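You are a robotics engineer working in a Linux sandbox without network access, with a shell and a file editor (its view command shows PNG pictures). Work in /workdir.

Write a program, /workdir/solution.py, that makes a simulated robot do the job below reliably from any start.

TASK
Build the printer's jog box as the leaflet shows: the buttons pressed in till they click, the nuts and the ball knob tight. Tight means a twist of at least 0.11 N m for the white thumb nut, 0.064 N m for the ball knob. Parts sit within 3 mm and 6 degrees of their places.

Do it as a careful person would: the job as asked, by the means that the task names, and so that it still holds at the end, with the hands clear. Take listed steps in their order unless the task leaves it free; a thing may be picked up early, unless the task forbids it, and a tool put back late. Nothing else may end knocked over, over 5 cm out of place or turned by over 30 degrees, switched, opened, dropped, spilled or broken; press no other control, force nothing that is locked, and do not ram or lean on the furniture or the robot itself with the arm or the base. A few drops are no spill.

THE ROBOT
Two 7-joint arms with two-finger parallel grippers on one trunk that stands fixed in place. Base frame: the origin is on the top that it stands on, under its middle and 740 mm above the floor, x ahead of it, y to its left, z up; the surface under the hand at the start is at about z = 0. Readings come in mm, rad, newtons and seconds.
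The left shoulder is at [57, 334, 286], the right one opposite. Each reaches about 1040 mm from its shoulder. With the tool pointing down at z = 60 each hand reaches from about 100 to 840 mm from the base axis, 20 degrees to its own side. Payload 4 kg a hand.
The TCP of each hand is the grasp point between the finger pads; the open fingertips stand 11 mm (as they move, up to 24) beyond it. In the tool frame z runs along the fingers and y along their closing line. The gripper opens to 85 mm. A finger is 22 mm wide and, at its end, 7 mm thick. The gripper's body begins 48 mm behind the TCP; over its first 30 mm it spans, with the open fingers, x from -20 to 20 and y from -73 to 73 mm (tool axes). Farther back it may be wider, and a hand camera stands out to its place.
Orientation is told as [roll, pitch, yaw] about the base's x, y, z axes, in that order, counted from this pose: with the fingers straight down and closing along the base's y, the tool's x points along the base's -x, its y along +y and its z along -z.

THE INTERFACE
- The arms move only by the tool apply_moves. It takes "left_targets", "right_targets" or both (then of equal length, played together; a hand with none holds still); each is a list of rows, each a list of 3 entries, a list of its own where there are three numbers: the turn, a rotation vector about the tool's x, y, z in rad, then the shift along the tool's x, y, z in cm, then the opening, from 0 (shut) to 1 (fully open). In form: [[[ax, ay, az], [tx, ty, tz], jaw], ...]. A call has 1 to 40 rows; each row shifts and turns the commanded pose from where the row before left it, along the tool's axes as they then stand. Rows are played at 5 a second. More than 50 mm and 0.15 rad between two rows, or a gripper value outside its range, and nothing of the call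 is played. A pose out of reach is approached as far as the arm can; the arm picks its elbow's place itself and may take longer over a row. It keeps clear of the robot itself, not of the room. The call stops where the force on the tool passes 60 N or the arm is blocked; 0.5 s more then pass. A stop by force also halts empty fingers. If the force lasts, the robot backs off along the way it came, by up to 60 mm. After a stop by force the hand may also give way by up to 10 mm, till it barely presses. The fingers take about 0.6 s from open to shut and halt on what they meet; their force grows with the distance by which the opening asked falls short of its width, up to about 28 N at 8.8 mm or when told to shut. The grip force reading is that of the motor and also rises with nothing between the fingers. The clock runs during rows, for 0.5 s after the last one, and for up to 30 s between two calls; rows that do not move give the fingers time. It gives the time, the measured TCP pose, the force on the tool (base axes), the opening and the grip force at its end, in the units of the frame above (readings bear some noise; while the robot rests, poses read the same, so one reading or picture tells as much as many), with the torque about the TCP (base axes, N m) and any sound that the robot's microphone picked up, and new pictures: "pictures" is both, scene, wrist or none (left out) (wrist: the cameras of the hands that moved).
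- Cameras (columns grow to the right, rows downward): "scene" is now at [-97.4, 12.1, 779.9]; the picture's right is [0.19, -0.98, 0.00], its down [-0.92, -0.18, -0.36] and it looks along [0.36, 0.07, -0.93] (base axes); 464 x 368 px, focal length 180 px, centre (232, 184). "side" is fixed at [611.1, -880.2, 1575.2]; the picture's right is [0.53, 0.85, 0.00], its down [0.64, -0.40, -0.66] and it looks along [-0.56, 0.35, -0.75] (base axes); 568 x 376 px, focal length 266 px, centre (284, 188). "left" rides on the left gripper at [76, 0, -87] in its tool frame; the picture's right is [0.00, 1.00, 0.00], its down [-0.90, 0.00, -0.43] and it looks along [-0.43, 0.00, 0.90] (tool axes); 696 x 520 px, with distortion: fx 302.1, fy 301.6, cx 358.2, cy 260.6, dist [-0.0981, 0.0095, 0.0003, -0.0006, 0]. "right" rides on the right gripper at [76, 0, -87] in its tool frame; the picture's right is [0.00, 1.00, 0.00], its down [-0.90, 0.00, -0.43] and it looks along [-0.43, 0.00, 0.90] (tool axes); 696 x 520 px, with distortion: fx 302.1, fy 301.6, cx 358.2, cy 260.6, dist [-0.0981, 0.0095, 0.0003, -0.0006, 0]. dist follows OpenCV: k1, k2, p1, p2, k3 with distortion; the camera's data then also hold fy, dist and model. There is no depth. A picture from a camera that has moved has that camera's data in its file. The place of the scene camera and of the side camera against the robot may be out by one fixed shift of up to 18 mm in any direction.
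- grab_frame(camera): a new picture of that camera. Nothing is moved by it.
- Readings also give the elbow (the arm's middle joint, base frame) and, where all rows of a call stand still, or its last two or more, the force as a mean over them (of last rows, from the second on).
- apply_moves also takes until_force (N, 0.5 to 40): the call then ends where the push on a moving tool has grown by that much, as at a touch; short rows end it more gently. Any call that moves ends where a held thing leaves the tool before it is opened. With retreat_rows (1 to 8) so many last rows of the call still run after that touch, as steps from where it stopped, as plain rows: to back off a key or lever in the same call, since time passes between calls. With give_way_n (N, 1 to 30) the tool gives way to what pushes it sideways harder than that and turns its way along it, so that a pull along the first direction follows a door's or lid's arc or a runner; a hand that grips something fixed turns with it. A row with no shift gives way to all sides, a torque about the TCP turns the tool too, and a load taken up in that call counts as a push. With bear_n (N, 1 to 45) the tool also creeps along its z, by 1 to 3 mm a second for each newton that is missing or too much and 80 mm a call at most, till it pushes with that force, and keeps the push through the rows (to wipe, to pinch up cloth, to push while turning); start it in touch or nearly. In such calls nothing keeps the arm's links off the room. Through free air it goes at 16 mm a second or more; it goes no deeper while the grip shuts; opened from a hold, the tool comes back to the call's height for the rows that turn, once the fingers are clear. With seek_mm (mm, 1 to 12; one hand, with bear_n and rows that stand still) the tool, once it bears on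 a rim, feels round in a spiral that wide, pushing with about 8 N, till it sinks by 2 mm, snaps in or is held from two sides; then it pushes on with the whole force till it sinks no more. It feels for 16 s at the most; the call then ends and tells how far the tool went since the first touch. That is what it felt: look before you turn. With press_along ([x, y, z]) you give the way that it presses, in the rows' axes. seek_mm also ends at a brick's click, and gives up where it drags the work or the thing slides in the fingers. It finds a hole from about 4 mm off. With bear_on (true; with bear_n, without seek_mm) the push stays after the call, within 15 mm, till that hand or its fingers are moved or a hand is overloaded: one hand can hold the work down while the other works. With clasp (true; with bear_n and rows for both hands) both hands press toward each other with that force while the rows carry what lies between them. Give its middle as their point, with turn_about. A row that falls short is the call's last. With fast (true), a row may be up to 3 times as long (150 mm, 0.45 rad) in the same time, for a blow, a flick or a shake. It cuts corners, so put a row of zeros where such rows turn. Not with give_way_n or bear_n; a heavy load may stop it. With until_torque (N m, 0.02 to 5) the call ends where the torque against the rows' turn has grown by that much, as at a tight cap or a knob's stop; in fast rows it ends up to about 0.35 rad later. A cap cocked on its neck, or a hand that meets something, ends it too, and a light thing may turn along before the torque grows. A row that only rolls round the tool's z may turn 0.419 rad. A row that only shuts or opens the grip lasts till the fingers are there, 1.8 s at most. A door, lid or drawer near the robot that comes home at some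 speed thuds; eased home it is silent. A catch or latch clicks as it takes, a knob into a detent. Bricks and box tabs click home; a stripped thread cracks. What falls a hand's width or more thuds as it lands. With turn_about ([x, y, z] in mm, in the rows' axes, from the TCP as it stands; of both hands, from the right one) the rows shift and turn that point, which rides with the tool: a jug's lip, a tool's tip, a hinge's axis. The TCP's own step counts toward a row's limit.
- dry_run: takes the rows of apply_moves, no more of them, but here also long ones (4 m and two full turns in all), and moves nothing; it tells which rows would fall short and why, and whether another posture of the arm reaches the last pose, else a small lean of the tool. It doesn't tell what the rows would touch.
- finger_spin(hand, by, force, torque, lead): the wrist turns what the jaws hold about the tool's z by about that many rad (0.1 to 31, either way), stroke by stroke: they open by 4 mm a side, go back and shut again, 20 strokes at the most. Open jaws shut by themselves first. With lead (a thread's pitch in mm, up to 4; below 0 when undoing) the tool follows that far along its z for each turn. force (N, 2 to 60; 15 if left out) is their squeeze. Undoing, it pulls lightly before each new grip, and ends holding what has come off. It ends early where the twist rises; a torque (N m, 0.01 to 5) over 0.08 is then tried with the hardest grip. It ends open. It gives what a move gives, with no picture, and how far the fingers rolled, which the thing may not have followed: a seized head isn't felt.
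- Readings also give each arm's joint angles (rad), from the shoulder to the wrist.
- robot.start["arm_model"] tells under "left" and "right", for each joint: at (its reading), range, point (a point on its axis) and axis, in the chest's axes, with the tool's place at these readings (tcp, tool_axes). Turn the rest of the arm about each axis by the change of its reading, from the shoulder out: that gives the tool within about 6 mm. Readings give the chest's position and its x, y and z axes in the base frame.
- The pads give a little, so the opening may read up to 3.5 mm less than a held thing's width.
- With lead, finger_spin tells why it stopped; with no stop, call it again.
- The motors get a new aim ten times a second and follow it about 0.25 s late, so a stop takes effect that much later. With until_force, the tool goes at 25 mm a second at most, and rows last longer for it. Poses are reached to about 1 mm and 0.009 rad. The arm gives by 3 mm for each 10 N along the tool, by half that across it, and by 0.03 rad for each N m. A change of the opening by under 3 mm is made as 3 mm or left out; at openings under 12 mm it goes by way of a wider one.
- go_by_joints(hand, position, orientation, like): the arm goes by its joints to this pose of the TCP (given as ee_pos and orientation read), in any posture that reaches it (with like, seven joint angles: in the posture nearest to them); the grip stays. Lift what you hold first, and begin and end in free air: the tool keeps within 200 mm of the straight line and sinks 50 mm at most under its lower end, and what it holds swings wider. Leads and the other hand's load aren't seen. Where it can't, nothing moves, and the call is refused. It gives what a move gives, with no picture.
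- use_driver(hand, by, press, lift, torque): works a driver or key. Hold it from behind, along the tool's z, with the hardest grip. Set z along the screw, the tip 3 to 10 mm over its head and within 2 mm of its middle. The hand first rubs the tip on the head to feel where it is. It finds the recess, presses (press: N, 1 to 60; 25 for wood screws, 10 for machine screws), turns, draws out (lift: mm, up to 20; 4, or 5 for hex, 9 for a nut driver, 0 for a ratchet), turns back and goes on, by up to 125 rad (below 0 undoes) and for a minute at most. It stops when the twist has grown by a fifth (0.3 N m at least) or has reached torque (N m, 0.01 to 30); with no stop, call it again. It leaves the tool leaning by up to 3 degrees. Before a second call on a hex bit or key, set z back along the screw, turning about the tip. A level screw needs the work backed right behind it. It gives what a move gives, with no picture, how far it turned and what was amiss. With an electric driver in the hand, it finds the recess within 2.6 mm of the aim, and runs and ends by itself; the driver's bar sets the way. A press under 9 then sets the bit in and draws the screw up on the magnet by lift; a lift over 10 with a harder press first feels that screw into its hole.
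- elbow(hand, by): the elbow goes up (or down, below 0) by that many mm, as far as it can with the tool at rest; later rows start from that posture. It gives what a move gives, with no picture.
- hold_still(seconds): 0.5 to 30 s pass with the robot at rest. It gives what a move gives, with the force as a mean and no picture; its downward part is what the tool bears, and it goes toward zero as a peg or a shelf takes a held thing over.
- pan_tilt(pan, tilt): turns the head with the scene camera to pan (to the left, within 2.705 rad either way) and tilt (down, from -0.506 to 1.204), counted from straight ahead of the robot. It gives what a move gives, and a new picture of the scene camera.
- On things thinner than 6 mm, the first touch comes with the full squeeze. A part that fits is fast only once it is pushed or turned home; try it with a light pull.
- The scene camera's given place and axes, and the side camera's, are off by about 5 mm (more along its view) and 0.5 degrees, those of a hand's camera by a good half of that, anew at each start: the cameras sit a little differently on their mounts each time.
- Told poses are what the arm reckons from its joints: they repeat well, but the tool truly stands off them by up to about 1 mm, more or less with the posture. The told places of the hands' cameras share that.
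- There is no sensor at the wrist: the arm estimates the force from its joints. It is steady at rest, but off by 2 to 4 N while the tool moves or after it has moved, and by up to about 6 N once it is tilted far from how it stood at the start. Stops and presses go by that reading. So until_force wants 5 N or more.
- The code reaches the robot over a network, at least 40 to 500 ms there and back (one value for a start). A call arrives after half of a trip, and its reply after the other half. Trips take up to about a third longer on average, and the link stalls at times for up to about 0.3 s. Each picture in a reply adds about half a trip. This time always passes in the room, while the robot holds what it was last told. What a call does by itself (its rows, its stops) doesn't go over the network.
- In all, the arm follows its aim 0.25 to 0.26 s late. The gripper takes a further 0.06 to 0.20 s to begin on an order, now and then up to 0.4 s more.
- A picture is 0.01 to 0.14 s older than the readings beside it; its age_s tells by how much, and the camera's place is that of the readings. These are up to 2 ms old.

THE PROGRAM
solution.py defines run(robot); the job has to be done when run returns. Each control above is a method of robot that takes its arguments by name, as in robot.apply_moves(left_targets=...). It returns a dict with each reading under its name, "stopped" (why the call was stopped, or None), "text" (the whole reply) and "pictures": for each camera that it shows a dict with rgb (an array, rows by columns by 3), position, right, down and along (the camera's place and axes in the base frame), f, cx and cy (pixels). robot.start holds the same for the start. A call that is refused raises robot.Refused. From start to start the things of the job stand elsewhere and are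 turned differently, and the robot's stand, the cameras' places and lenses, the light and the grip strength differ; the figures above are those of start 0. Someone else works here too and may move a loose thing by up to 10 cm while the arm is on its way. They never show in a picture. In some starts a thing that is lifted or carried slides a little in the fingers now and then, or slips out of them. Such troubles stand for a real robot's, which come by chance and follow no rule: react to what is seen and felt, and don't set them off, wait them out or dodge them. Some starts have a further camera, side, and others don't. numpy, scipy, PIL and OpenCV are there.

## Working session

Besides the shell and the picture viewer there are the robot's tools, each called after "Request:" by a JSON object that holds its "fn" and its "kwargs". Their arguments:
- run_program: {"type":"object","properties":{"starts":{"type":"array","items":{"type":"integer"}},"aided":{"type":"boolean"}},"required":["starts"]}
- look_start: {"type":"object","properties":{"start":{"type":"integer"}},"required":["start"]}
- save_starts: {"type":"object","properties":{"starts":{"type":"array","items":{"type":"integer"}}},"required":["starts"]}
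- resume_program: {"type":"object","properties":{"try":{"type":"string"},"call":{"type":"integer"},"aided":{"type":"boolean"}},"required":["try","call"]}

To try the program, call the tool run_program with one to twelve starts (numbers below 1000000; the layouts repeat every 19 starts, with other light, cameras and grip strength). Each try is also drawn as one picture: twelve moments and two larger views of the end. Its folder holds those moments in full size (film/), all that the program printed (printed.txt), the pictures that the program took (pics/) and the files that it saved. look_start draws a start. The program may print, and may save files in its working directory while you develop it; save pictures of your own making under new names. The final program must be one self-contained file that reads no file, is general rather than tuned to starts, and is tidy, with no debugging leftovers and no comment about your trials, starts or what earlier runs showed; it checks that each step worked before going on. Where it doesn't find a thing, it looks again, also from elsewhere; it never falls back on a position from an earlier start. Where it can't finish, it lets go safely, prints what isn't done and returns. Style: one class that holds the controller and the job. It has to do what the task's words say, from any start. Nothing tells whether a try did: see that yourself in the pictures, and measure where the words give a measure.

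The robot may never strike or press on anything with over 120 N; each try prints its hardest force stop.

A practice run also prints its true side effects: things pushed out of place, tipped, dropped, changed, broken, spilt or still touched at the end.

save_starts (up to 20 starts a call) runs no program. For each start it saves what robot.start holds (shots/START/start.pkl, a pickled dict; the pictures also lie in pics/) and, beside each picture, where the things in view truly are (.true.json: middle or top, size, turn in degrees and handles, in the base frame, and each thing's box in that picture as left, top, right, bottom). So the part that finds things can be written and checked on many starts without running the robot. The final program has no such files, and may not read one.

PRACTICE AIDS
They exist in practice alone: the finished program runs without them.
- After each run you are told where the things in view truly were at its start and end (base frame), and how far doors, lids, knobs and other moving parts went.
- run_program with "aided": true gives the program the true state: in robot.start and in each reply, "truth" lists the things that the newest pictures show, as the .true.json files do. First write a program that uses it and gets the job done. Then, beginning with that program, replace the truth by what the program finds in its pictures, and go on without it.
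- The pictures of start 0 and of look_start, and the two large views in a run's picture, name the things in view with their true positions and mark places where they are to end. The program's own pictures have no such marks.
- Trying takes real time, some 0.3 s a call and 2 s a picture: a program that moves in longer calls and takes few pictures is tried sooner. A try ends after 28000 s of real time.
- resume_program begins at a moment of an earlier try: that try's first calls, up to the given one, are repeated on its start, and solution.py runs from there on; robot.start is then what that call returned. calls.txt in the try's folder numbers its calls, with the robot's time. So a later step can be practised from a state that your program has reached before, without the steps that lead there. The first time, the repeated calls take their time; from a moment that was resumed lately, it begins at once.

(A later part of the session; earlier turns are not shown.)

```bash
cd /workdir; cat src/f_job.py | head -520
```

```text
# ---------------------------------------------------------------- the job

# Where the left hand looks at the table from: x, y, yaw, pitch. The right hand mirrors it.
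STATIONS = ([(440, 210, 0.5, 0), (260, 170, 1.57, -0.1), (300, 280, 3.1, -0.1), (340, 370, 4.4, -0.2)],
            [(300, 520, 4.6, 0), (450, 400, 2.0, 0), (450, 120, 1.2, 0), (330, 20, 3.1, -0.1), (200, 100, 3.3, -0.2)])
# Where a part that catches is tried next: along the pads, along the closing line, and turned.
PECKS = [(0, 0, 0), (0.7, 0, 0), (-0.7, 0, 0), (0, 0.7, 0), (0, -0.7, 0), (1.2, 0.3, 0.012), (-1.2, -0.3, -0.012),
         (0.4, -0.4, -0.02), (-0.4, 0.4, 0.02)]
SETBACKS = (RuntimeError, ValueError, IndexError)


class JogBoxBuilder:
    """Drives one arm at a time, keeps track of what stands where, and goes through the leaflet's steps.

    A thing is a record of kind, body and pose. A held part also has a grip, the tool's pose in its
    frame, and a fitted one a seat, its pose in the case's frame. Setbacks are raised as RuntimeError.
    """

    def __init__(self, robot):
        self.robot, self.readings = robot, robot.start
        self.shapes = kit_shapes()
        self.hand, self.held = 'right', None
        self.opening = dict.fromkeys(SIDES, OPEN)
        self.mounts, self.gains = dict.fromkeys(SIDES, np.zeros(6)), {}
        self.board = self.leaflet = self.case = None
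        self.loose, self.fitted, self.blanks, self.mishaps = [], [], [], []

    # ------------------------------------------------------------ readings and plain moves

    def tool(self):
        axes = Rotation.from_euler('xyz', self.readings[self.hand + '_orientation']).as_matrix()
        return frame(self.readings[self.hand + '_ee_pos'], axes @ DOWN)

    def width(self):
        return self.readings[self.hand + '_grip_width']

    def call(self, control, **arguments):
        try:
            return getattr(self.robot, control)(**arguments)
        except self.robot.Refused as refusal:
            raise RuntimeError(f'{control} was refused: {refusal}') from refusal

    def targets(self, poses):
        steps = invert(np.array([self.tool()] + poses[:-1])) @ poses
        return [[turn_between(frame(), step).tolist(), (step[:3, 3] / 10).tolist(), self.opening[self.hand] / OPEN]
                for step in steps]

    def play(self, poses, **options):
        """Plays a row for each pose. Only a call with options is meant to be stopped; any other then backs out."""
        start, rows = self.tool(), self.targets(poses)
        give = 0.4 * norm(self.readings[self.hand + '_ft_force'])
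        for first in range(0, len(rows), 40):
            self.readings = self.call('apply_moves', **{self.hand + '_targets': rows[first:first + 40]}, **options)
            if self.held and (self.width() < self.held.width - 6 or 'left the tool' in self.readings['text']):
                self.held.pose = dropped(self.held.body, self.held_pose(), self.grounds()[0])
                self.held = None
                raise RuntimeError('the part slipped out of the fingers')
            if self.readings['stopped']:
                break
        reason = self.readings['stopped']
        if not options and (reason or norm((self.tool() - poses[-1])[:3, 3]) > 12 + give):
            self.mishaps.append(self.tool())
            if reason:
                way = [start] + poses[:resemblance(np.array(poses), self.tool()).argmax()]
                self.play(paced([self.tool()] + way[:-8:-1], 20), until_force=30)
            raise RuntimeError(reason or 'the arm fell short')

    def move(self, goal, stride=20, **options):
        self.play(paced([self.tool(), goal], stride, eased=not options), **options)

    def back_off(self, distance):
        self.move(self.tool() @ frame(-distance * Z))

    def settle(self, goal, points=np.zeros((1, 3))):
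        """Corrects the tool till these points of its frame stand where the goal has them."""
        self.move(goal)
        for _ in range(4):
            tool = self.tool()
            miss = carry(goal, points) - carry(tool, points)
            if norm(miss * [1, 1, 0.4]).max() < 0.35:
                break
            spin = turn_between(tool, goal) * (len(points) > 1)
            self.play([nudge(tool, 0.7 * miss.mean(0), 0.7 * spin, points.mean(0))])

    def lower(self, depth, force=6, stride=1.2):
        """Goes straight down till it meets something; gives how far it got."""
        start = self.tool()
        self.move(nudge(start, -depth * Z), stride, until_force=force)
        return (start - self.tool())[2, 3]

    def set_opening(self, opening):
        self.opening[self.hand] = min(opening, OPEN)
        self.play([self.tool()])

    # ------------------------------------------------------------ getting about

    def things(self, but=None):
        clutter = self.board and self.thing('clutter', frame(self.board.pose[:3, 3]))
        everything = [self.board, self.leaflet, self.case, clutter] + self.loose + self.fitted
        return [thing for thing in everything if thing and thing is not but and thing is not self.held]

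    def held_pose(self):
        return self.tool() @ invert(self.held.grip)

    def strain(self, hand, tools):
        """Cost of each of these poses for an arm; its wrist must stay off the wall behind the leaflet."""
        limit = self.leaflet.pose[0, 3] + 140 if self.leaflet else np.inf
        return np.where(tools[:, 0, 3] - (WRIST + 50) * tools[:, 0, 2] < limit, posture(hand, tools)[1], np.inf)

    def effort(self, hand, tools):
        """Cost of taking a hand to each of these poses; it is higher near where something went wrong."""
        rolled = abs(posture(hand, tools)[0] - self.readings[hand + '_joint angles'][6])
        distance = norm(tools[:, :3, 3] - self.readings[hand + '_ee_pos'])
        shunned = sum(4 * resemblance(tools, mishap) for mishap in self.mishaps)
        return self.strain(hand, tools) + shunned + 0.35 * rolled + distance / 400 + lean(tools) ** 2 + (hand != self.hand)

    def use(self, hand):
        if hand != self.hand:
            self.park()
            self.hand = hand

    def park(self):
        self.opening[self.hand] = OPEN
        self.travel_to_best(frame((330, 560 * SIDES[self.hand], 260), downward(YAWS)))

    def travel(self, goal, beyond=()):
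        """Goes to a pose over all that is in the way; tells whether the arm can, and can go on beyond it."""
        start = self.tool()
        probes = hand_probes(self.width(), max(self.opening[self.hand], self.width()))
        if self.held:
            probes = np.r_[probes, carry(invert(self.held.grip), self.held.body.skin.spots)]
        heights = widened(np.maximum(relief(self.things()), 45), 20, columns=())
        for stops in ([start, goal], [start, drawn_out(start), drawn_out(goal), goal]):
            across = sweep(self.hand, stops, self.readings[self.hand + '_joint angles'][6])
            lift = 15 - gaps(across, probes, heights)[0]
            level = (across[:, 2, 3] + lift)[lift > 0].max(initial=0)
            across[:, 2, 3] = np.maximum(across[:, 2, 3], level)
            legs = [([start, across[0]], 20), (across, 30 if self.held else 42), ([across[-1], goal], 20)]
            poses = sum((paced(path, stride) for path, stride in legs), [])
            if level < 400 and self.reaches(poses[::-(len(poses) // 36 + 1)][::-1] + list(beyond)):
                self.play(poses)
                return True
        return False

    def reaches(self, poses):
        return 'short' not in self.call('dry_run', **{self.hand + '_targets': self.targets(poses)})['text']

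    def travel_to_best(self, goals, costs=0, beyond=None):
        """Goes to the cheapest of these poses that the arm can reach, if need be by way of free air; gives its index."""
        costs = costs + self.effort(self.hand, goals)
        for _ in range(2):
            for index in candidates(goals, costs, 10):
                if self.travel(goals[index], [] if beyond is None else [beyond[index]]):
                    return index
            self.move(self.tool() @ frame(-20 * Z), 5, until_force=20)
            self.travel(frame((380, 250 * SIDES[self.hand], 260), downward(np.pi)))
        raise RuntimeError('there is no way for the arm')

    # ------------------------------------------------------------ looking

    def look(self):
        view = make_view(self.call('grab_frame', camera=self.hand)['pictures'][self.hand], self.hand, self.tool(), self.width())
        if self.hand in self.gains:
            adjust(view, self.mounts[self.hand], self.gains[self.hand])
        return view

    def unblocked(self, views, but=None):
        """The views with the other known things as blockers, and without the leaflet's drawings."""
        blockers = [(thing.body, thing.pose) for thing in self.things(but) if thing is not self.board]
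        views = [changed(view, blockers=blockers, clear=view.clear.copy()) for view in views]
        for view in views:
            hide(view, self.leaflet.body.solids, self.leaflet.pose, 0)
            if self.board and not any(part.kind == 'panel' for part in self.loose):
                hide(view, self.board.body.solids[1:], self.board.pose, 1)
            if self.held:
                hide(view, self.held.body.solids, view.tool @ invert(self.held.grip), 4)
            if self.case:
                beside = changed(view, clear=np.ones_like(view.clear))
                hide(beside, self.case.body.solids, self.case.pose, 0)
                view.on_case = beside.clear == 0
        return views

    def look_round(self, thing, count=2):
        """Close views of a thing from different sides."""
        place = carry(thing.pose, thing.body.middle)
        tools = sightings(place, 160 + thing.body.radius)
        eyes = carry(tools, [EYE])[:, 0]
        rays = place + np.linspace(0.2, 1, 20)[:, None] * (eyes - place)[:, None]
        hidden = (rays[..., 2] < widened(relief(self.things(but=thing)), 14)[cells(rays)]).any(1)
        tight = gaps(tools, hand_probes(OPEN), widened(relief(self.things()), 20))[0] < 15
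        costs = np.where(tight, np.inf, norm(eyes - place) / 30 + 8 * hidden)
        if not self.held:
            self.use(min(SIDES, key=lambda hand: (costs + self.effort(hand, tools)).min() + norm(place - shoulder(hand)) / 150))
            self.opening[self.hand] = OPEN
        views = []
        for _ in range(count):
            index = self.travel_to_best(tools, costs)
            views.append(self.look())
            costs = costs + 8 * np.maximum(1 - norm(unit(eyes - place) - unit(eyes[index] - place)), 0)
        return views

    def survey(self, stations):
        """Views of the whole table, from both hands."""
        views = []
        for hand in sorted(SIDES, key=lambda hand: hand != self.hand):
            self.use(hand)
            side, self.opening[hand] = SIDES[hand], OPEN
            for x, y, yaw, pitch in stations:
                if self.travel(frame((x, side * y, 250), downward(side * yaw, pitch))):
                    views.append(self.look())
        return views

    def thing(self, kind, pose):
        return Record(kind=kind, body=self.shapes[kind], pose=pose)

    def take_stock(self):
        """Finds everything, and the true mounts of the cameras."""
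        self.use('left')
        views = self.survey(STATIONS[0])
        for hand in SIDES:
            self.gains[hand] = white_balance([view for view in views if view.hand == hand])
        for view in views:
            adjust(view, self.mounts[view.hand], self.gains[view.hand])
        self.leaflet = self.thing('leaflet', find_flat(self.shapes['leaflet'], views, 0, range(420, 620, 40), range(-300, 350, 50)))
        self.find_case(views)
        panel = self.find_panel(views)
        for hand in ('right', 'left'):
            self.calibrate(hand)
        for view in views:
            view.pose = view.told @ offset(self.mounts[view.hand])
        bare = self.unblocked(views)
        for view, thing in itertools.product(bare, (self.case, panel)):
            hide(view, thing.body.solids, thing.pose, 2)
        x, y, _ = self.case.pose[:3, 3]
        self.board = self.thing('board', find_flat(self.shapes['board'], bare, 0, x + np.arange(-80, 81, 40), y + np.arange(-80, 81, 40)))
        self.list_parts(views)

    def landmark(self):
        """The body that shows where the case stands, and its pose in the case's frame."""
        return next(((part.body, part.seat) for part in self.fitted if part.kind == 'panel'), (self.shapes['case'], frame()))

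    def find_case(self, views=None):
        """Searches the table for the case, in these views or in new ones."""
        body, seat = self.landmark()
        views = self.unblocked(views or self.look_round(self.case, 3), but=self.case)
        for view in views:
            view.blockers = [blocker for blocker in view.blockers if blocker[0] is self.leaflet.body]
        pose = find_flat(body, views, BOARD_TOP + seat[2, 3], range(180, 500, 40), range(-300, 320, 40))
        self.case = self.thing('case', pose)
        self.set_case(pose)

    def set_case(self, pose):
        self.case.pose = frame((*pose[:2, 3], BOARD_TOP), turn(heading(pose[:3, 0]) * Z))
        for part in self.fitted:
            part.pose = self.case.pose @ part.seat

    def find_panel(self, views):
        body = self.shapes['panel']
        heights = (REST_TOP, 5, BOARD_TOP + CASE_RIM) if any(part.kind == 'panel' for part in self.loose) else (REST_TOP,)
        poses = [find_flat(body, views, height, range(120, 600, 40), range(-400, 560, 40)) for height in heights]
        panel = self.thing('panel', max(poses, key=lambda pose: likeness(body, pose, views)))
        self.loose = [part for part in self.loose if part.kind != 'panel'] + [panel]
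        return panel

    def calibrate(self, hand):
        """Turns the camera round over the case, and finds the mount for which all those views agree."""
        self.use(hand)
        place, views = self.case.pose[:3, 3], []
        rolls = np.array([-2.1, -0.7, 0.7, 2.1]) * (-1 if self.readings[hand + '_joint angles'][6] > 0 else 1)
        for roll, height in zip(rolls, (170, 120, 120, 170)):
            yaw = np.pi + heading(place - shoulder(hand)) - SIDES[hand] * roll
            if self.travel(frame(place + height * Z, downward(yaw))):
                views.append(self.look())

        def scene(numbers):
            pose = nudge(self.case.pose, numbers[6:9] * [1, 1, 0], numbers[8] * Z)
            return [(self.case.body, pose, changed(view, pose=view.told @ offset(numbers))) for view in views]

        numbers = fit(scene, [3, 3, 3, 0.005, 0.005, 0.005, 4, 4, 0.03], (14, 10, 7, 5, 3, 2, 2), most=600)
        items = scene(numbers)
        if len(views) < 3 or edge_support(self.case.body, items[0][1], [view for _, _, view in items]) < 0.25:
            raise RuntimeError('the case was not made out')
        self.mounts[hand] = numbers[:6]
        self.set_case(items[0][1])

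    def grounds(self):
        """Maps of the broad surfaces that a small part can lie on, and of all that it can lean on."""
        large = [thing for thing in self.things() if thing.kind in ('board', 'case', 'panel')]
        broad = cv2.morphologyEx(relief(large), cv2.MORPH_OPEN, np.ones((9, 9), np.uint8))
        return cv2.erode(broad, None), cv2.dilate(relief(large + self.fitted), None)

    def list_parts(self, views):
        """Makes the list of small parts that are still to be fitted anew from these views."""
        wanted = [kind for kind, _, _ in STEPS[len(self.fitted):] if kind != 'panel']
        self.loose = [part for part in self.loose if part.kind == 'panel']
        grounds, views, found = self.grounds(), self.unblocked(views), []
        for kind in sorted(set(wanted)):
            how, body = KINDS[kind], self.shapes[kind]
            places, strengths = blobs(views, body, how, grounds)
            for place, strength in zip(places[:10], strengths):
                showing = views_of(place, views)
                if showing:
                    pose = recognise(body, place, tipped([0, 0.3, np.pi / 2]), showing, grounds, 0.15)
                    doubts = sum(norm((blank - place)[:2]) < 25 for blank in self.blanks)
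                    score = likeness(body, pose, showing) * min(strength / 0.25, 1) / 2 ** doubts
                    found.append((score * (3 if kind == 'joystick' and score > 0.15 else 1), kind, pose))
        for score, kind, pose in sorted(found, key=lambda entry: -entry[0]):
            if score > 0.04 and kind in wanted and not self.taken(carry(pose, self.shapes[kind].middle)):
                wanted.remove(kind)
                self.loose.append(self.thing(kind, pose))

    def taken(self, place, but=None):
        """Whether a known part stands at a place."""
        covered = any(part.kind == 'panel' for part in self.fitted)
        return any(norm((carry(part.pose, part.body.middle) - place) * [1, 1, 0.5]) < KINDS[part.kind].radius + 6
                   for part in self.loose + self.fitted
                   if part is not but and part.kind != 'panel' and not (covered and part.kind in ('radio', 'battery')))

    def examine(self, part):
        """Looks at a loose part closely and puts its kind and pose right; tells whether it is there."""
        if part.kind == 'panel':
            part.views = self.unblocked(self.look_round(part), but=part)
            part.pose = refine(part.body, part.pose, part.views, [4, 4, 2, 0.02, 0.02, 0.03], (10, 6, 4, 3, 2))
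            return likeness(part.body, part.pose, part.views) > 0.25
        there = False
        for count in (2, 3):
            pictures, expected = self.look_round(part, count), carry(part.pose, part.body.middle)
            views = self.unblocked(pictures, but=part)
            score, kind, pose = self.pick_out(part, views)
            if score > 0.17:
                vars(part).update(vars(self.thing(kind, pose)), views=views)
                self.check_neighbours(part, pictures)
                there = score > 0.23 or count == 3
                if there and norm(carry(part.pose, part.body.middle) - expected) < 20 + 25 * (score > 0.33):
                    break
        return there

    def pick_out(self, part, views):
        """What close views show where a part is expected, or round about: likeness, kind and pose."""
        how, grounds, expected = KINDS[part.kind], self.grounds(), carry(part.pose, part.body.middle)
        places, strengths = blobs(views, part.body, how, grounds)
        places = [expected] + [place for place in places[strengths > 0.1] if 8 < norm((place - expected)[:2]) < 140]
        rivals = {kind for kind, _, _ in STEPS[len(self.fitted):] if KINDS[kind].paint == how.paint} | {part.kind}
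        best = 0, None, None
        for place in [place for place in places if not self.taken(place, but=part)][:4]:
            for kind in sorted(rivals):
                pose, score = study(self.shapes[kind], KINDS[kind], place, grounds, views)
                score *= (1 if place is expected else 0.85) * (1 if kind == part.kind else 0.9)
                if score > best[0] and not self.taken(carry(pose, self.shapes[kind].middle), but=part):
                    best = score, kind, pose
            if best[0] > 0.3:
                break
        return best

    def check_neighbours(self, part, pictures):
        """Puts right the poses of the loose parts beside this one, which the fingers have to pass."""
        for other in self.loose:
            place = carry(other.pose, other.body.middle)
            if other is not part and other.kind != 'panel' and norm((place - part.pose[:3, 3])[:2]) < 65:
                pose, score = study(other.body, KINDS[other.kind], place, self.grounds(), self.unblocked(pictures, other))
                if score > 0.23:
                    other.pose = pose

    def locate(self, kind):
        """A loose part of this kind, freshly looked at."""
        for search in range(4):
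            alike = [part for part in self.loose if KINDS[part.kind].paint == KINDS[kind].paint]
            for part in sorted(alike, key=lambda part: (part.kind != kind, norm((part.pose - self.tool())[:3, 3]))):
                if not self.examine(part):
                    self.loose = [other for other in self.loose if other is not part]
                    self.blanks.append(part.pose[:3, 3])
                elif part.kind == kind:
                    return part
            if search < 3:
                self.search(kind, search)
        raise RuntimeError('the part is nowhere to be seen')

    def search(self, kind, number):
        """Looks over the whole table again, from other places each time."""
        (self.find_panel if kind == 'panel' else self.list_parts)(self.survey(STATIONS[number % 2]))

    # ------------------------------------------------------------ picking up and putting down

    def pick(self, part, faces, grips, costs, rests):
        """Takes a part by the cheapest grip with which it can be set down in one of the rests; tells if there is one."""
        heights, tools = relief(self.things(but=part)), part.pose @ grips
        behind = -carry(invert(grips), part.body.corners)[..., 2].min(1)
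        ways = list(itertools.product(SIDES, (14, 7)))
        room = {spare: crowding(tools, hand_probes(faces.width, faces.width + spare), heights) + 14 / spare
                for spare in (14, 7)}
        costs = np.where(behind < PALM - 4, costs, np.inf)
        costs = np.concatenate([costs + room[spare] + self.effort(hand, tools) for hand, spare in ways])
        probes, refusals = hand_probes(faces.width + 7), 0
        for choice in candidates(np.tile(tools, (4, 1, 1)), costs, 150, np.repeat([0, 1], 2 * len(tools))):
            (hand, spare), index = ways[choice // len(tools)], choice % len(tools)
            ends = rests @ squared(faces, grips[index])
            ends = ends[self.strain(hand, ends) < 3]
            if refusals == 10 or not len(ends) or np.isinf(crowding(ends, probes, heights)).all():
                continue
            self.use(hand)
            if self.opening[hand] != faces.width + spare:
                self.set_opening(faces.width + spare)
            distance = min(behind[index] + fingertip(faces.width) + 10, 50)
            if self.travel(tools[index] @ frame(-distance * Z), beyond=[tools[index]]):
                self.grasp(part, faces, grips[index])
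                return True
            refusals += 1
        return False

    def grasp(self, part, faces, grip):
        """From just over a part: makes sure that it is still there, goes down and closes on it."""
        views = self.unblocked([self.look()], but=part)
        spread = [2, 2, 0, 0, 0, 0.05] if tilt(part.pose) < 1e-3 else [2, 2, 2, 0.05, 0.05, 0.05]
        poses = [refine(part.body, part.pose, part.views + 2 * views, spread)]
        poses.append(refine(part.body, poses[0], views, [3, 3, 0, 0, 0, 0.03], (7, 5, 3, 2, 2)))
        supports = np.array([edge_support(part.body, pose, views) for pose in poses]) * [1, 0.75]
        part.pose = poses[supports.argmax()]
        if supports.max() < 0.28:
            raise RuntimeError('the part is no longer there')
        self.close_at(part.pose @ grip, faces.width)
        miss = (invert(part.pose @ grip) @ self.tool())[:3, 3] * [1, 0, 1]
        self.held, part.grip, part.width = part, squared(faces, grip) @ frame(miss), faces.width
        self.move(nudge(self.tool(), 15 * Z - 8 * self.tool()[:3, 2]), 8)

    def close_at(self, goal, width):
        """Feels its way down to a pose, and there closes the fingers on something of this width."""
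        self.settle(goal @ frame(-8 * Z), np.array([fingertip(width) * Z]))
        self.move(goal, 3, until_force=8)
        arrived = norm((self.tool() - goal)[:3, 3]) < 3
        if arrived:
            self.set_opening(0)
        if not -4.5 < self.width() - width < 2.5:
            self.mishaps.append(goal)
            raise RuntimeError('the fingers did not close on the part' if arrived else 'the fingers met something')

    def rests(self, part, axes=np.eye(3)):
        """Poses in which a part can be set down on the board, within easy reach, and a cost for each."""
        if part.kind == 'panel':
            return self.board.pose[None] @ frame((67, 250, REST_TOP)), np.zeros(1)
        spots = carry(self.board.pose, list(itertools.product(range(-110, 111, 22), range(-330, 331, 22), [BOARD_TOP])))
        room = clearance(widened(relief(self.things(but=part)), 0) < BOARD_TOP + 1)[cells(spots)]
        handy = np.all([norm((spots - shoulder(hand))[:, :2]) > 270 for hand in SIDES], 0) & (spots[:, 0] > 240)
        costs = np.where(handy & (room > 38), np.maximum(65 - room, 0) / 10 + norm(spots - part.pose[:3, 3]) / 200, np.inf)
        best = np.argsort(costs)[:min(40, np.isfinite(costs).sum())]
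        poses = centred(part.body, turn(np.outer(YAWS, Z)) @ axes, spots[best, None]).reshape(-1, 4, 4)
        return dropped(part.body, poses, self.grounds()[0]), np.repeat(costs[best], len(YAWS))

    def stand_up(self, part):
        """Sets a part that leans, lies or is hard to reach upright on the board, or at least nearer to that.

        An upturned part is laid on its side. One that cannot be turned where it lies is taken to where it can.
        """
        how = KINDS[part.kind]
        if not how.length:
            part.pose = frame(part.pose[:3, 3], turn(heading(part.pose[:3, 2]) * Z) @ turn(tilt(part.pose) * Y))
        turns = [0 * X]
        if tilt(part.pose) > 0.7:
            turns += [how.lying * way for way in (X, -X, Y, -Y)[2 * (not how.length):]] + [np.pi * Y]
        for axes, faces in itertools.product(turn(turns), how.pinches):
            grips, costs = turning_grips(faces, part.pose, axes)
            if len(grips) and self.pick(part, faces, grips, costs, self.rests(part, axes)[0]):
                return self.put_down(axes)
        self.drag(part)

    def drag(self, part):
        """With a fingertip on it, draws a part that cannot be gripped toward where there is more room."""
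        heights, middle = relief(self.things(but=part)), carry(part.pose, part.body.middle)
        spots = carry(part.pose, part.body.skin.spots)
        room, ways = clearance(widened(heights, 0) < spots[:, 2].min() + 4), turn(np.outer(YAWS, Z))[:, :, 0]
        way = ways[room[cells(middle + np.multiply.outer([10, 20, 30, 40], ways))].sum(0).argmax()]
        on_top = (spots[:, 2] > relief([part])[cells(spots)] - 1) & (part.body.skin.normals @ part.pose[2, :3] > 0.7)
        tools = touches(spots[on_top])
        tips = carry(tools, [fingertip(0) * Z])[:, 0]
        costs = crowding(tools, hand_probes(0), heights) + (norm(tips - middle) - 0.7 * (tips - middle) @ way) / 5
        self.use(min(SIDES, key=lambda hand: (costs + self.effort(hand, tools)).min()))
        self.set_opening(0)
        self.travel_to_best(nudge(tools, 15 * Z), costs, beyond=tools)
        self.lower(22, 9, stride=2)
        self.move(nudge(self.tool(), 40 * way), 4, until_force=25)
        part.pose = nudge(part.pose, 30 * way)
        self.move(nudge(self.tool(), 30 * Z))

    def put_down(self, axes=np.eye(3)):
        """Sets the held part down on the board with these axes; if that is not upright, where it can be turned so."""
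        part, heights = self.held, relief(self.things())
        poses, costs = self.rests(part, axes)
        tools, probes = poses @ part.grip, hand_probes(self.width() + 7)
        costs = costs + crowding(nudge(tools, 2 * Z), probes, heights)
        if axes[2, 2] < 0.9:
            middles, yaws = carry(poses, [part.body.middle])[:, 0], heading(poses[:, :3, 2].T)
            onward = [frame(middles + 8 * Z, downward(yaws + spin, pitch)) @ frame(-18 * Z)
                      for spin, pitch in ((0, 0.75), (np.pi, -0.75))]
            costs = costs + np.min([np.minimum(crowding(tools, probes, heights) + self.strain(hand, tools), 20)
                                    for tools in onward for hand in SIDES], 0)
        index = self.travel_to_best(nudge(tools, 14 * Z), costs, beyond=tools)
        self.lower(self.tool()[2, 3] - tools[index, 2, 3] + 4, stride=2)
        self.release()
        self.back_off(45)

    def release(self):
        part, part.pose, self.held = self.held, self.held_pose(), None
        self.set_opening(self.width() + 8)

    def let_go(self):
        """After a setback: sets down what the hand holds, on the board or else right there, and draws the hand back."""
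        with contextlib.suppress(*SETBACKS):
            if self.held:
                return self.put_down()
        with contextlib.suppress(*SETBACKS):
            if self.held:
                self.lower(self.tool()[2, 3], stride=4)
                self.release()
        with contextlib.suppress(*SETBACKS):
            if not self.held and not self.opening[self.hand]:
                self.set_opening(self.width() + 10)
            self.back_off(np.clip(130 - self.tool()[2, 3], 5, 40))

    # ------------------------------------------------------------ fitting
```

```bash
cd /workdir; sed -n '520,776p' src/f_job.py
```

```text
    # ------------------------------------------------------------ fitting

    def seats(self, kind, x, y):
        """The poses in the case's frame in which a part is home, and the lowest to which the fingers can bring it."""
        how = KINDS[kind]
        spins = how.spins if kind != 'panel' else np.zeros(1)
        ledge = how.entry if how.entry in (RIB_TOP, PANEL_TOP) else 0
        return frame((x, y, how.home), turn(np.outer(spins, Z))), max(how.home, ledge - how.tips)

    def fetch(self, kind, x, y):
        """Gets a part of this kind into a hand, upright and held from above."""
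        how, (seats, lowest) = KINDS[kind], self.seats(kind, x, y)
        for _ in range(5):
            part = self.locate(kind)
            grips, rests = plain_grips(how), nudge(self.case.pose @ seats, (lowest + 2 - how.home) * Z)
            if (kind == 'panel' or tilt(part.pose) < 1e-3) and self.pick(part, how.pinches[0], grips, 0, rests):
                return part
            self.stand_up(part)
        raise RuntimeError('the part does not stay upright')

    def sight_part(self, view, reaches=(7, 5, 3, 2, 2)):
        """Finds how the held part sits in the fingers, in which it may have slid down."""
        part, how, level = self.held, KINDS[self.held.kind], view.tool @ frame(axes=DOWN)
        views, start = [changed(view, pose=invert(level) @ view.pose, blockers=[])], invert(level) @ self.held_pose()
        spread = [1.5, 0.5, 0.15, 0.004, 0.015, 0.025 * bool(how.length)]
        if part.kind == 'panel':
            spread = [1.5, 1.5, 2, 0.02, 0.02, 0.02]
        pose = refine(part.body, start, views, spread, reaches)
        best, spread[2] = 1.2 * edge_support(part.body, pose, views), 1.5
        for slide in np.arange(5, min(how.band[1] - how.tips - 2, 14), 4):
            slid = refine(part.body, nudge(start, -slide * Z), views, spread, (7, 5, 3, 2, 2))
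            support = edge_support(part.body, slid, views)
            if support > best and (start - slid)[2, 3] > 3:
                best, pose = support, slid
        if tilt(pose) < 0.04 and part.kind != 'panel':
            pose = nudge(pose, spin=swing(pose[:3, 2], Z))
        part.grip = invert(level @ pose) @ view.tool
        if tilt(pose) > 0.2:
            raise RuntimeError('the part has turned in the fingers')

    def sight_case(self, view, slack):
        """Finds the case, by its panel once that is on; gives its pose as this arm has it, or None if it has been moved."""
        view.blockers = [(other.body, self.held_pose() if other is self.held else other.pose) for other in self.fitted + self.loose]
        body, seat = self.landmark()
        guesses = [self.case.pose @ seat]
        if slack > 2:
            guesses.append(climb(body, guesses * 6, self.unblocked([view]), [slack, slack, 0, 0, 0, slack / 100], rounds=7, batch=96))
        poses = [refine(body, guess, [view], [slack, slack, 1, 0.003, 0.003, slack / 150], (10, 7, 5, 3, 2, 2), 400) for guess in guesses]
        supports = [edge_support(body, pose, [view]) for pose in poses]
        if max(supports) < 0.25:
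            return None
        case = poses[np.argmax(supports)] @ invert(seat)
        self.set_case(case)
        return nudge(self.case.pose, (case - self.case.pose)[2, 3] * Z)

    def sight_shaft(self, view, case):
        """Where the joystick's shaft stands in the case's frame; it has some play in its bay."""
        joystick = next(part for part in self.fitted if part.kind == 'joystick')
        return (invert(case) @ refine(joystick.body, case @ joystick.seat, [view], [0.7, 0.7, 0, 0, 0, 0]))[:2, 3]

    def approach(self, part, x, y):
        """Takes the held part high over its seat, looking at both on the way; gives the seat and the case's pose."""
        how = KINDS[part.kind]
        for _ in range(3):
            seats, lowest = self.seats(part.kind, x, y)
            tools = nudge(self.case.pose @ seats, (lowest + 2 - how.home) * Z) @ part.grip
            costs = crowding(tools, hand_probes(how.width + 8), relief(self.things()))
            aside = 90 * self.case.pose[:3, 0] if part.kind == 'panel' else 35 * tools[:, :3, 0]
            seat = seats[self.travel_to_best(nudge(tools, (SHAFT_TOP + 12 - lowest) * Z - aside), costs, beyond=tools)]
            view = self.look()
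            self.sight_part(view)
            case = self.sight_case(view, 5)
            if case is not None:
                if part.kind in ('collar', 'ball'):
                    seat[:2, 3] = self.sight_shaft(view, case)
                self.move(nudge(case @ seat, (SHAFT_TOP + 12 - how.home) * Z) @ part.grip)
                return seat, case
            self.find_case()
        raise RuntimeError('the case was not made out')

    def enter(self, part, seat, case):
        """Lowers the held part into its seat as far as the fingers can; where it catches, tries a little aside."""
        how, lowest = KINDS[part.kind], self.seats(part.kind, 0, 0)[1]
        feet = [(*stud, 0) for stud in STUDS] if part.kind == 'panel' else [(0, 0, 0)]

        def over(height, miss=np.zeros(6)):
            return nudge(case @ seat, self.tool()[:3, :3] @ miss[:3] + (height - how.home) * Z, miss[3:]) @ part.grip

        def height():
            return (invert(case) @ self.held_pose())[2, 3]

        self.move(over(how.entry + 14), 10, until_force=10)
        for x, y, spin in PECKS:
            self.move(over(how.entry + 5), 4)
            view = self.look()
            self.sight_part(view, (7, 5, 3, 2, 2) if how.length else (3, 2, 2))
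            case = case if part.kind == 'panel' else self.sight_case(view, 1)
            if case is None:
                return False
            goal = over(how.entry + 3, np.array([x, y, 0, 0, 0, spin * (part.kind in BAYS)]) * (not how.torque))
            self.settle(goal, carry(invert(part.grip), feet))
            self.lower(height() + 3 - (how.entry - 2 if how.torque else lowest), stride=max(1.2, (how.entry - lowest) / 8))
            if how.torque and norm((self.held_pose() - case @ seat)[:2, 3]) < 0.7 and abs(height() - how.entry + 1) < 2.5:
                return True
            if not how.torque and (x, y, spin) == PECKS[-1] and height() > how.entry - 2:
                self.play([self.tool()] * 2, bear_n=10, seek_mm=3)
            if not how.torque and height() < (how.entry + lowest) / 2:
                return True
            if part.kind != 'panel':
                part.grip = frame((height() - np.clip(height(), how.entry - 2, how.entry + 0.5)) * Z) @ part.grip
        self.move(nudge(self.tool(), 10 * Z))
        return False

    def admit(self, part, seat):
        """Counts a part as fitted."""
        self.loose, part.seat = [other for other in self.loose if other is not part], seat
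        self.fitted.append(part)
        self.set_case(self.case.pose)

    def go_over(self, part):
        """Takes the open hand over a fitted part and finds the case anew; gives the tool's pose for gripping it."""
        how = KINDS[part.kind]
        grips, self.opening[self.hand] = part.seat @ plain_grips(how), how.width + 10
        tools = nudge(self.case.pose @ grips, (self.seats(part.kind, 0, 0)[1] + 2 - how.home) * Z)
        costs = crowding(tools, hand_probes(how.width + 10), relief(self.things(but=part)))
        grip = grips[self.travel_to_best(nudge(tools, 40 * Z), costs)]
        case = self.sight_case(self.look(), 3)
        if case is None:
            self.find_case()
            raise RuntimeError('the case has been moved')
        return case @ grip

    def screw(self, part):
        """With the fingers round a nut or the ball: turns it till it is tight."""
        how = KINDS[part.kind]
        reach = how.tips + fingertip(how.width)
        height = min(self.tool()[2, 3] - BOARD_TOP - reach, how.entry - 1)
        for _ in range(7):
            self.readings = self.call('finger_spin', hand=self.hand, by=31, force=15, torque=how.torque, lead=1)
            self.opening[self.hand] = self.width()
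            height = max(height - abs(self.readings['fingers rolled']) / (2 * np.pi), how.home)
            if self.width() < how.width:
                raise RuntimeError('it has come off its thread')
            case = self.sight_case(self.look(), 3)
            if 'torque asked for' in self.readings['text']:
                return
            if case is not None:
                axes = downward(heading(-self.tool()[:3, 0]))
                self.settle(frame(carry(case, (*part.seat[:2, 3], height + reach)), axes), np.array([20 * Z]))
        raise RuntimeError('it does not get tight')

    def press(self, part, force):
        """Presses on a fitted part with the fingertips; gives how far it stands proud, and whether it clicked."""
        how = KINDS[part.kind]
        opening = 15 if part.kind == 'collar' else 0
        spot = carry(part.pose, (*how.at, how.top + fingertip(opening)))
        self.move(nudge(self.tool(), max(spot[2] + 14 - self.tool()[2, 3], 0) * Z))
        self.set_opening(opening)
        self.move(frame((*spot[:2], self.tool()[2, 3]), downward(heading(-self.tool()[:3, 0]))))
        self.lower(self.tool()[2, 3] - spot[2] + 3 + 0.4 * force, force, stride=2)
        proud, clicked = self.tool()[2, 3] - spot[2], 'heard' in self.readings['text']
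        self.move(nudge(self.tool(), (20 + 0.4 * force) * Z))
        return proud, clicked

    def fasten(self, part):
        """Screws or presses a part home, and checks by touch that it is."""
        how = KINDS[part.kind]
        if how.torque:
            self.screw(part)
        for _ in range(2):
            proud, clicked = self.press(part, how.force)
            if abs(proud) < 2 and (clicked or how.force < 20):
                return
        if not -2 < proud < 0.8:
            raise RuntimeError(f'it stands {proud:.1f} mm off its seat')

    def mount(self, kind, x, y):
        """Fetches a part, brings it into its seat and fastens it."""
        part = self.fetch(kind, x, y)
        for _ in range(2):
            seat, case = self.approach(part, x, y)
            if self.enter(part, seat, case):
                if not KINDS[kind].torque:
                    self.release()
                self.held = None
                self.admit(part, seat)
                return self.fasten(part)
        raise RuntimeError('the part does not go in')

    def salvage(self, kind, x, y):
        """A part that was last known at its seat may be in it after all: feels for it, and fastens it if so."""
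        how, seat = KINDS[kind], self.seats(kind, x, y)[0][0]
        for part in self.loose:
            if part.kind == kind and norm((part.pose - self.case.pose @ seat)[:2, 3]) < 25 and not self.held:
                self.admit(part, seat)
                goal = self.go_over(part)
                proud, _ = self.press(part, 8)
                if not -2 < proud < (8 if how.torque else 3):
                    raise RuntimeError('it is not in its seat')
                if how.torque:
                    self.set_opening(how.width + 10)
                    self.close_at(nudge(goal, max(proud, 0) * Z), how.width)
                return self.fasten(part)

    def do_step(self, kind, x, y):
        done, self.mishaps = len(self.fitted), []
        for attempt, way in itertools.product(range(7), (self.mount, self.salvage)):
            try:
                if attempt in (3, 5) and way == self.mount:
                    self.search(kind, attempt // 2)
                way(kind, x, y)
            except SETBACKS as setback:
                print(f'{kind}: {setback}')
                self.loose, self.fitted = self.loose + self.fitted[done:], self.fitted[:done]
                self.let_go()
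            if len(self.fitted) > done:
                return
        raise RuntimeError(f'the {kind} could not be fitted')

    def put_back(self, home):
        """Screwing makes the box wander: slides it back by the panel's tab."""
        panel, ends = next(part for part in self.fitted if part.kind == 'panel'), [(0, 100, 0), (0, -100, 0)]
        if 1.5 < norm(carry(self.case.pose, ends) - carry(home, ends)).max() < 40:
            self.close_at(self.go_over(panel), KINDS['panel'].width)
            self.move(home @ invert(self.case.pose) @ self.tool(), 2, until_force=20)
            self.set_opening(self.width() + 10)
            self.set_case(home)
            self.back_off(45)

    def attempt(self, action, tries):
        for left in reversed(range(tries)):
            try:
                return action()
            except SETBACKS as setback:
                print(setback)
                if not left:
                    raise

    def build(self):
        try:
            self.attempt(self.take_stock, 3)
            home = self.case.pose
            for step in STEPS:
                self.do_step(*step)
            self.put_back(home)
        except SETBACKS as setback:
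            left = ', '.join(kind for kind, _, _ in STEPS[len(self.fitted):])
            print(f'Stopped, as {setback}. Not fitted: {left or "nothing"}')
            self.let_go()
        try:
            self.park()
        except SETBACKS as setback:
            print(f'The hand is not parked: {setback}')


def run(robot):
    JogBoxBuilder(robot).build()
```

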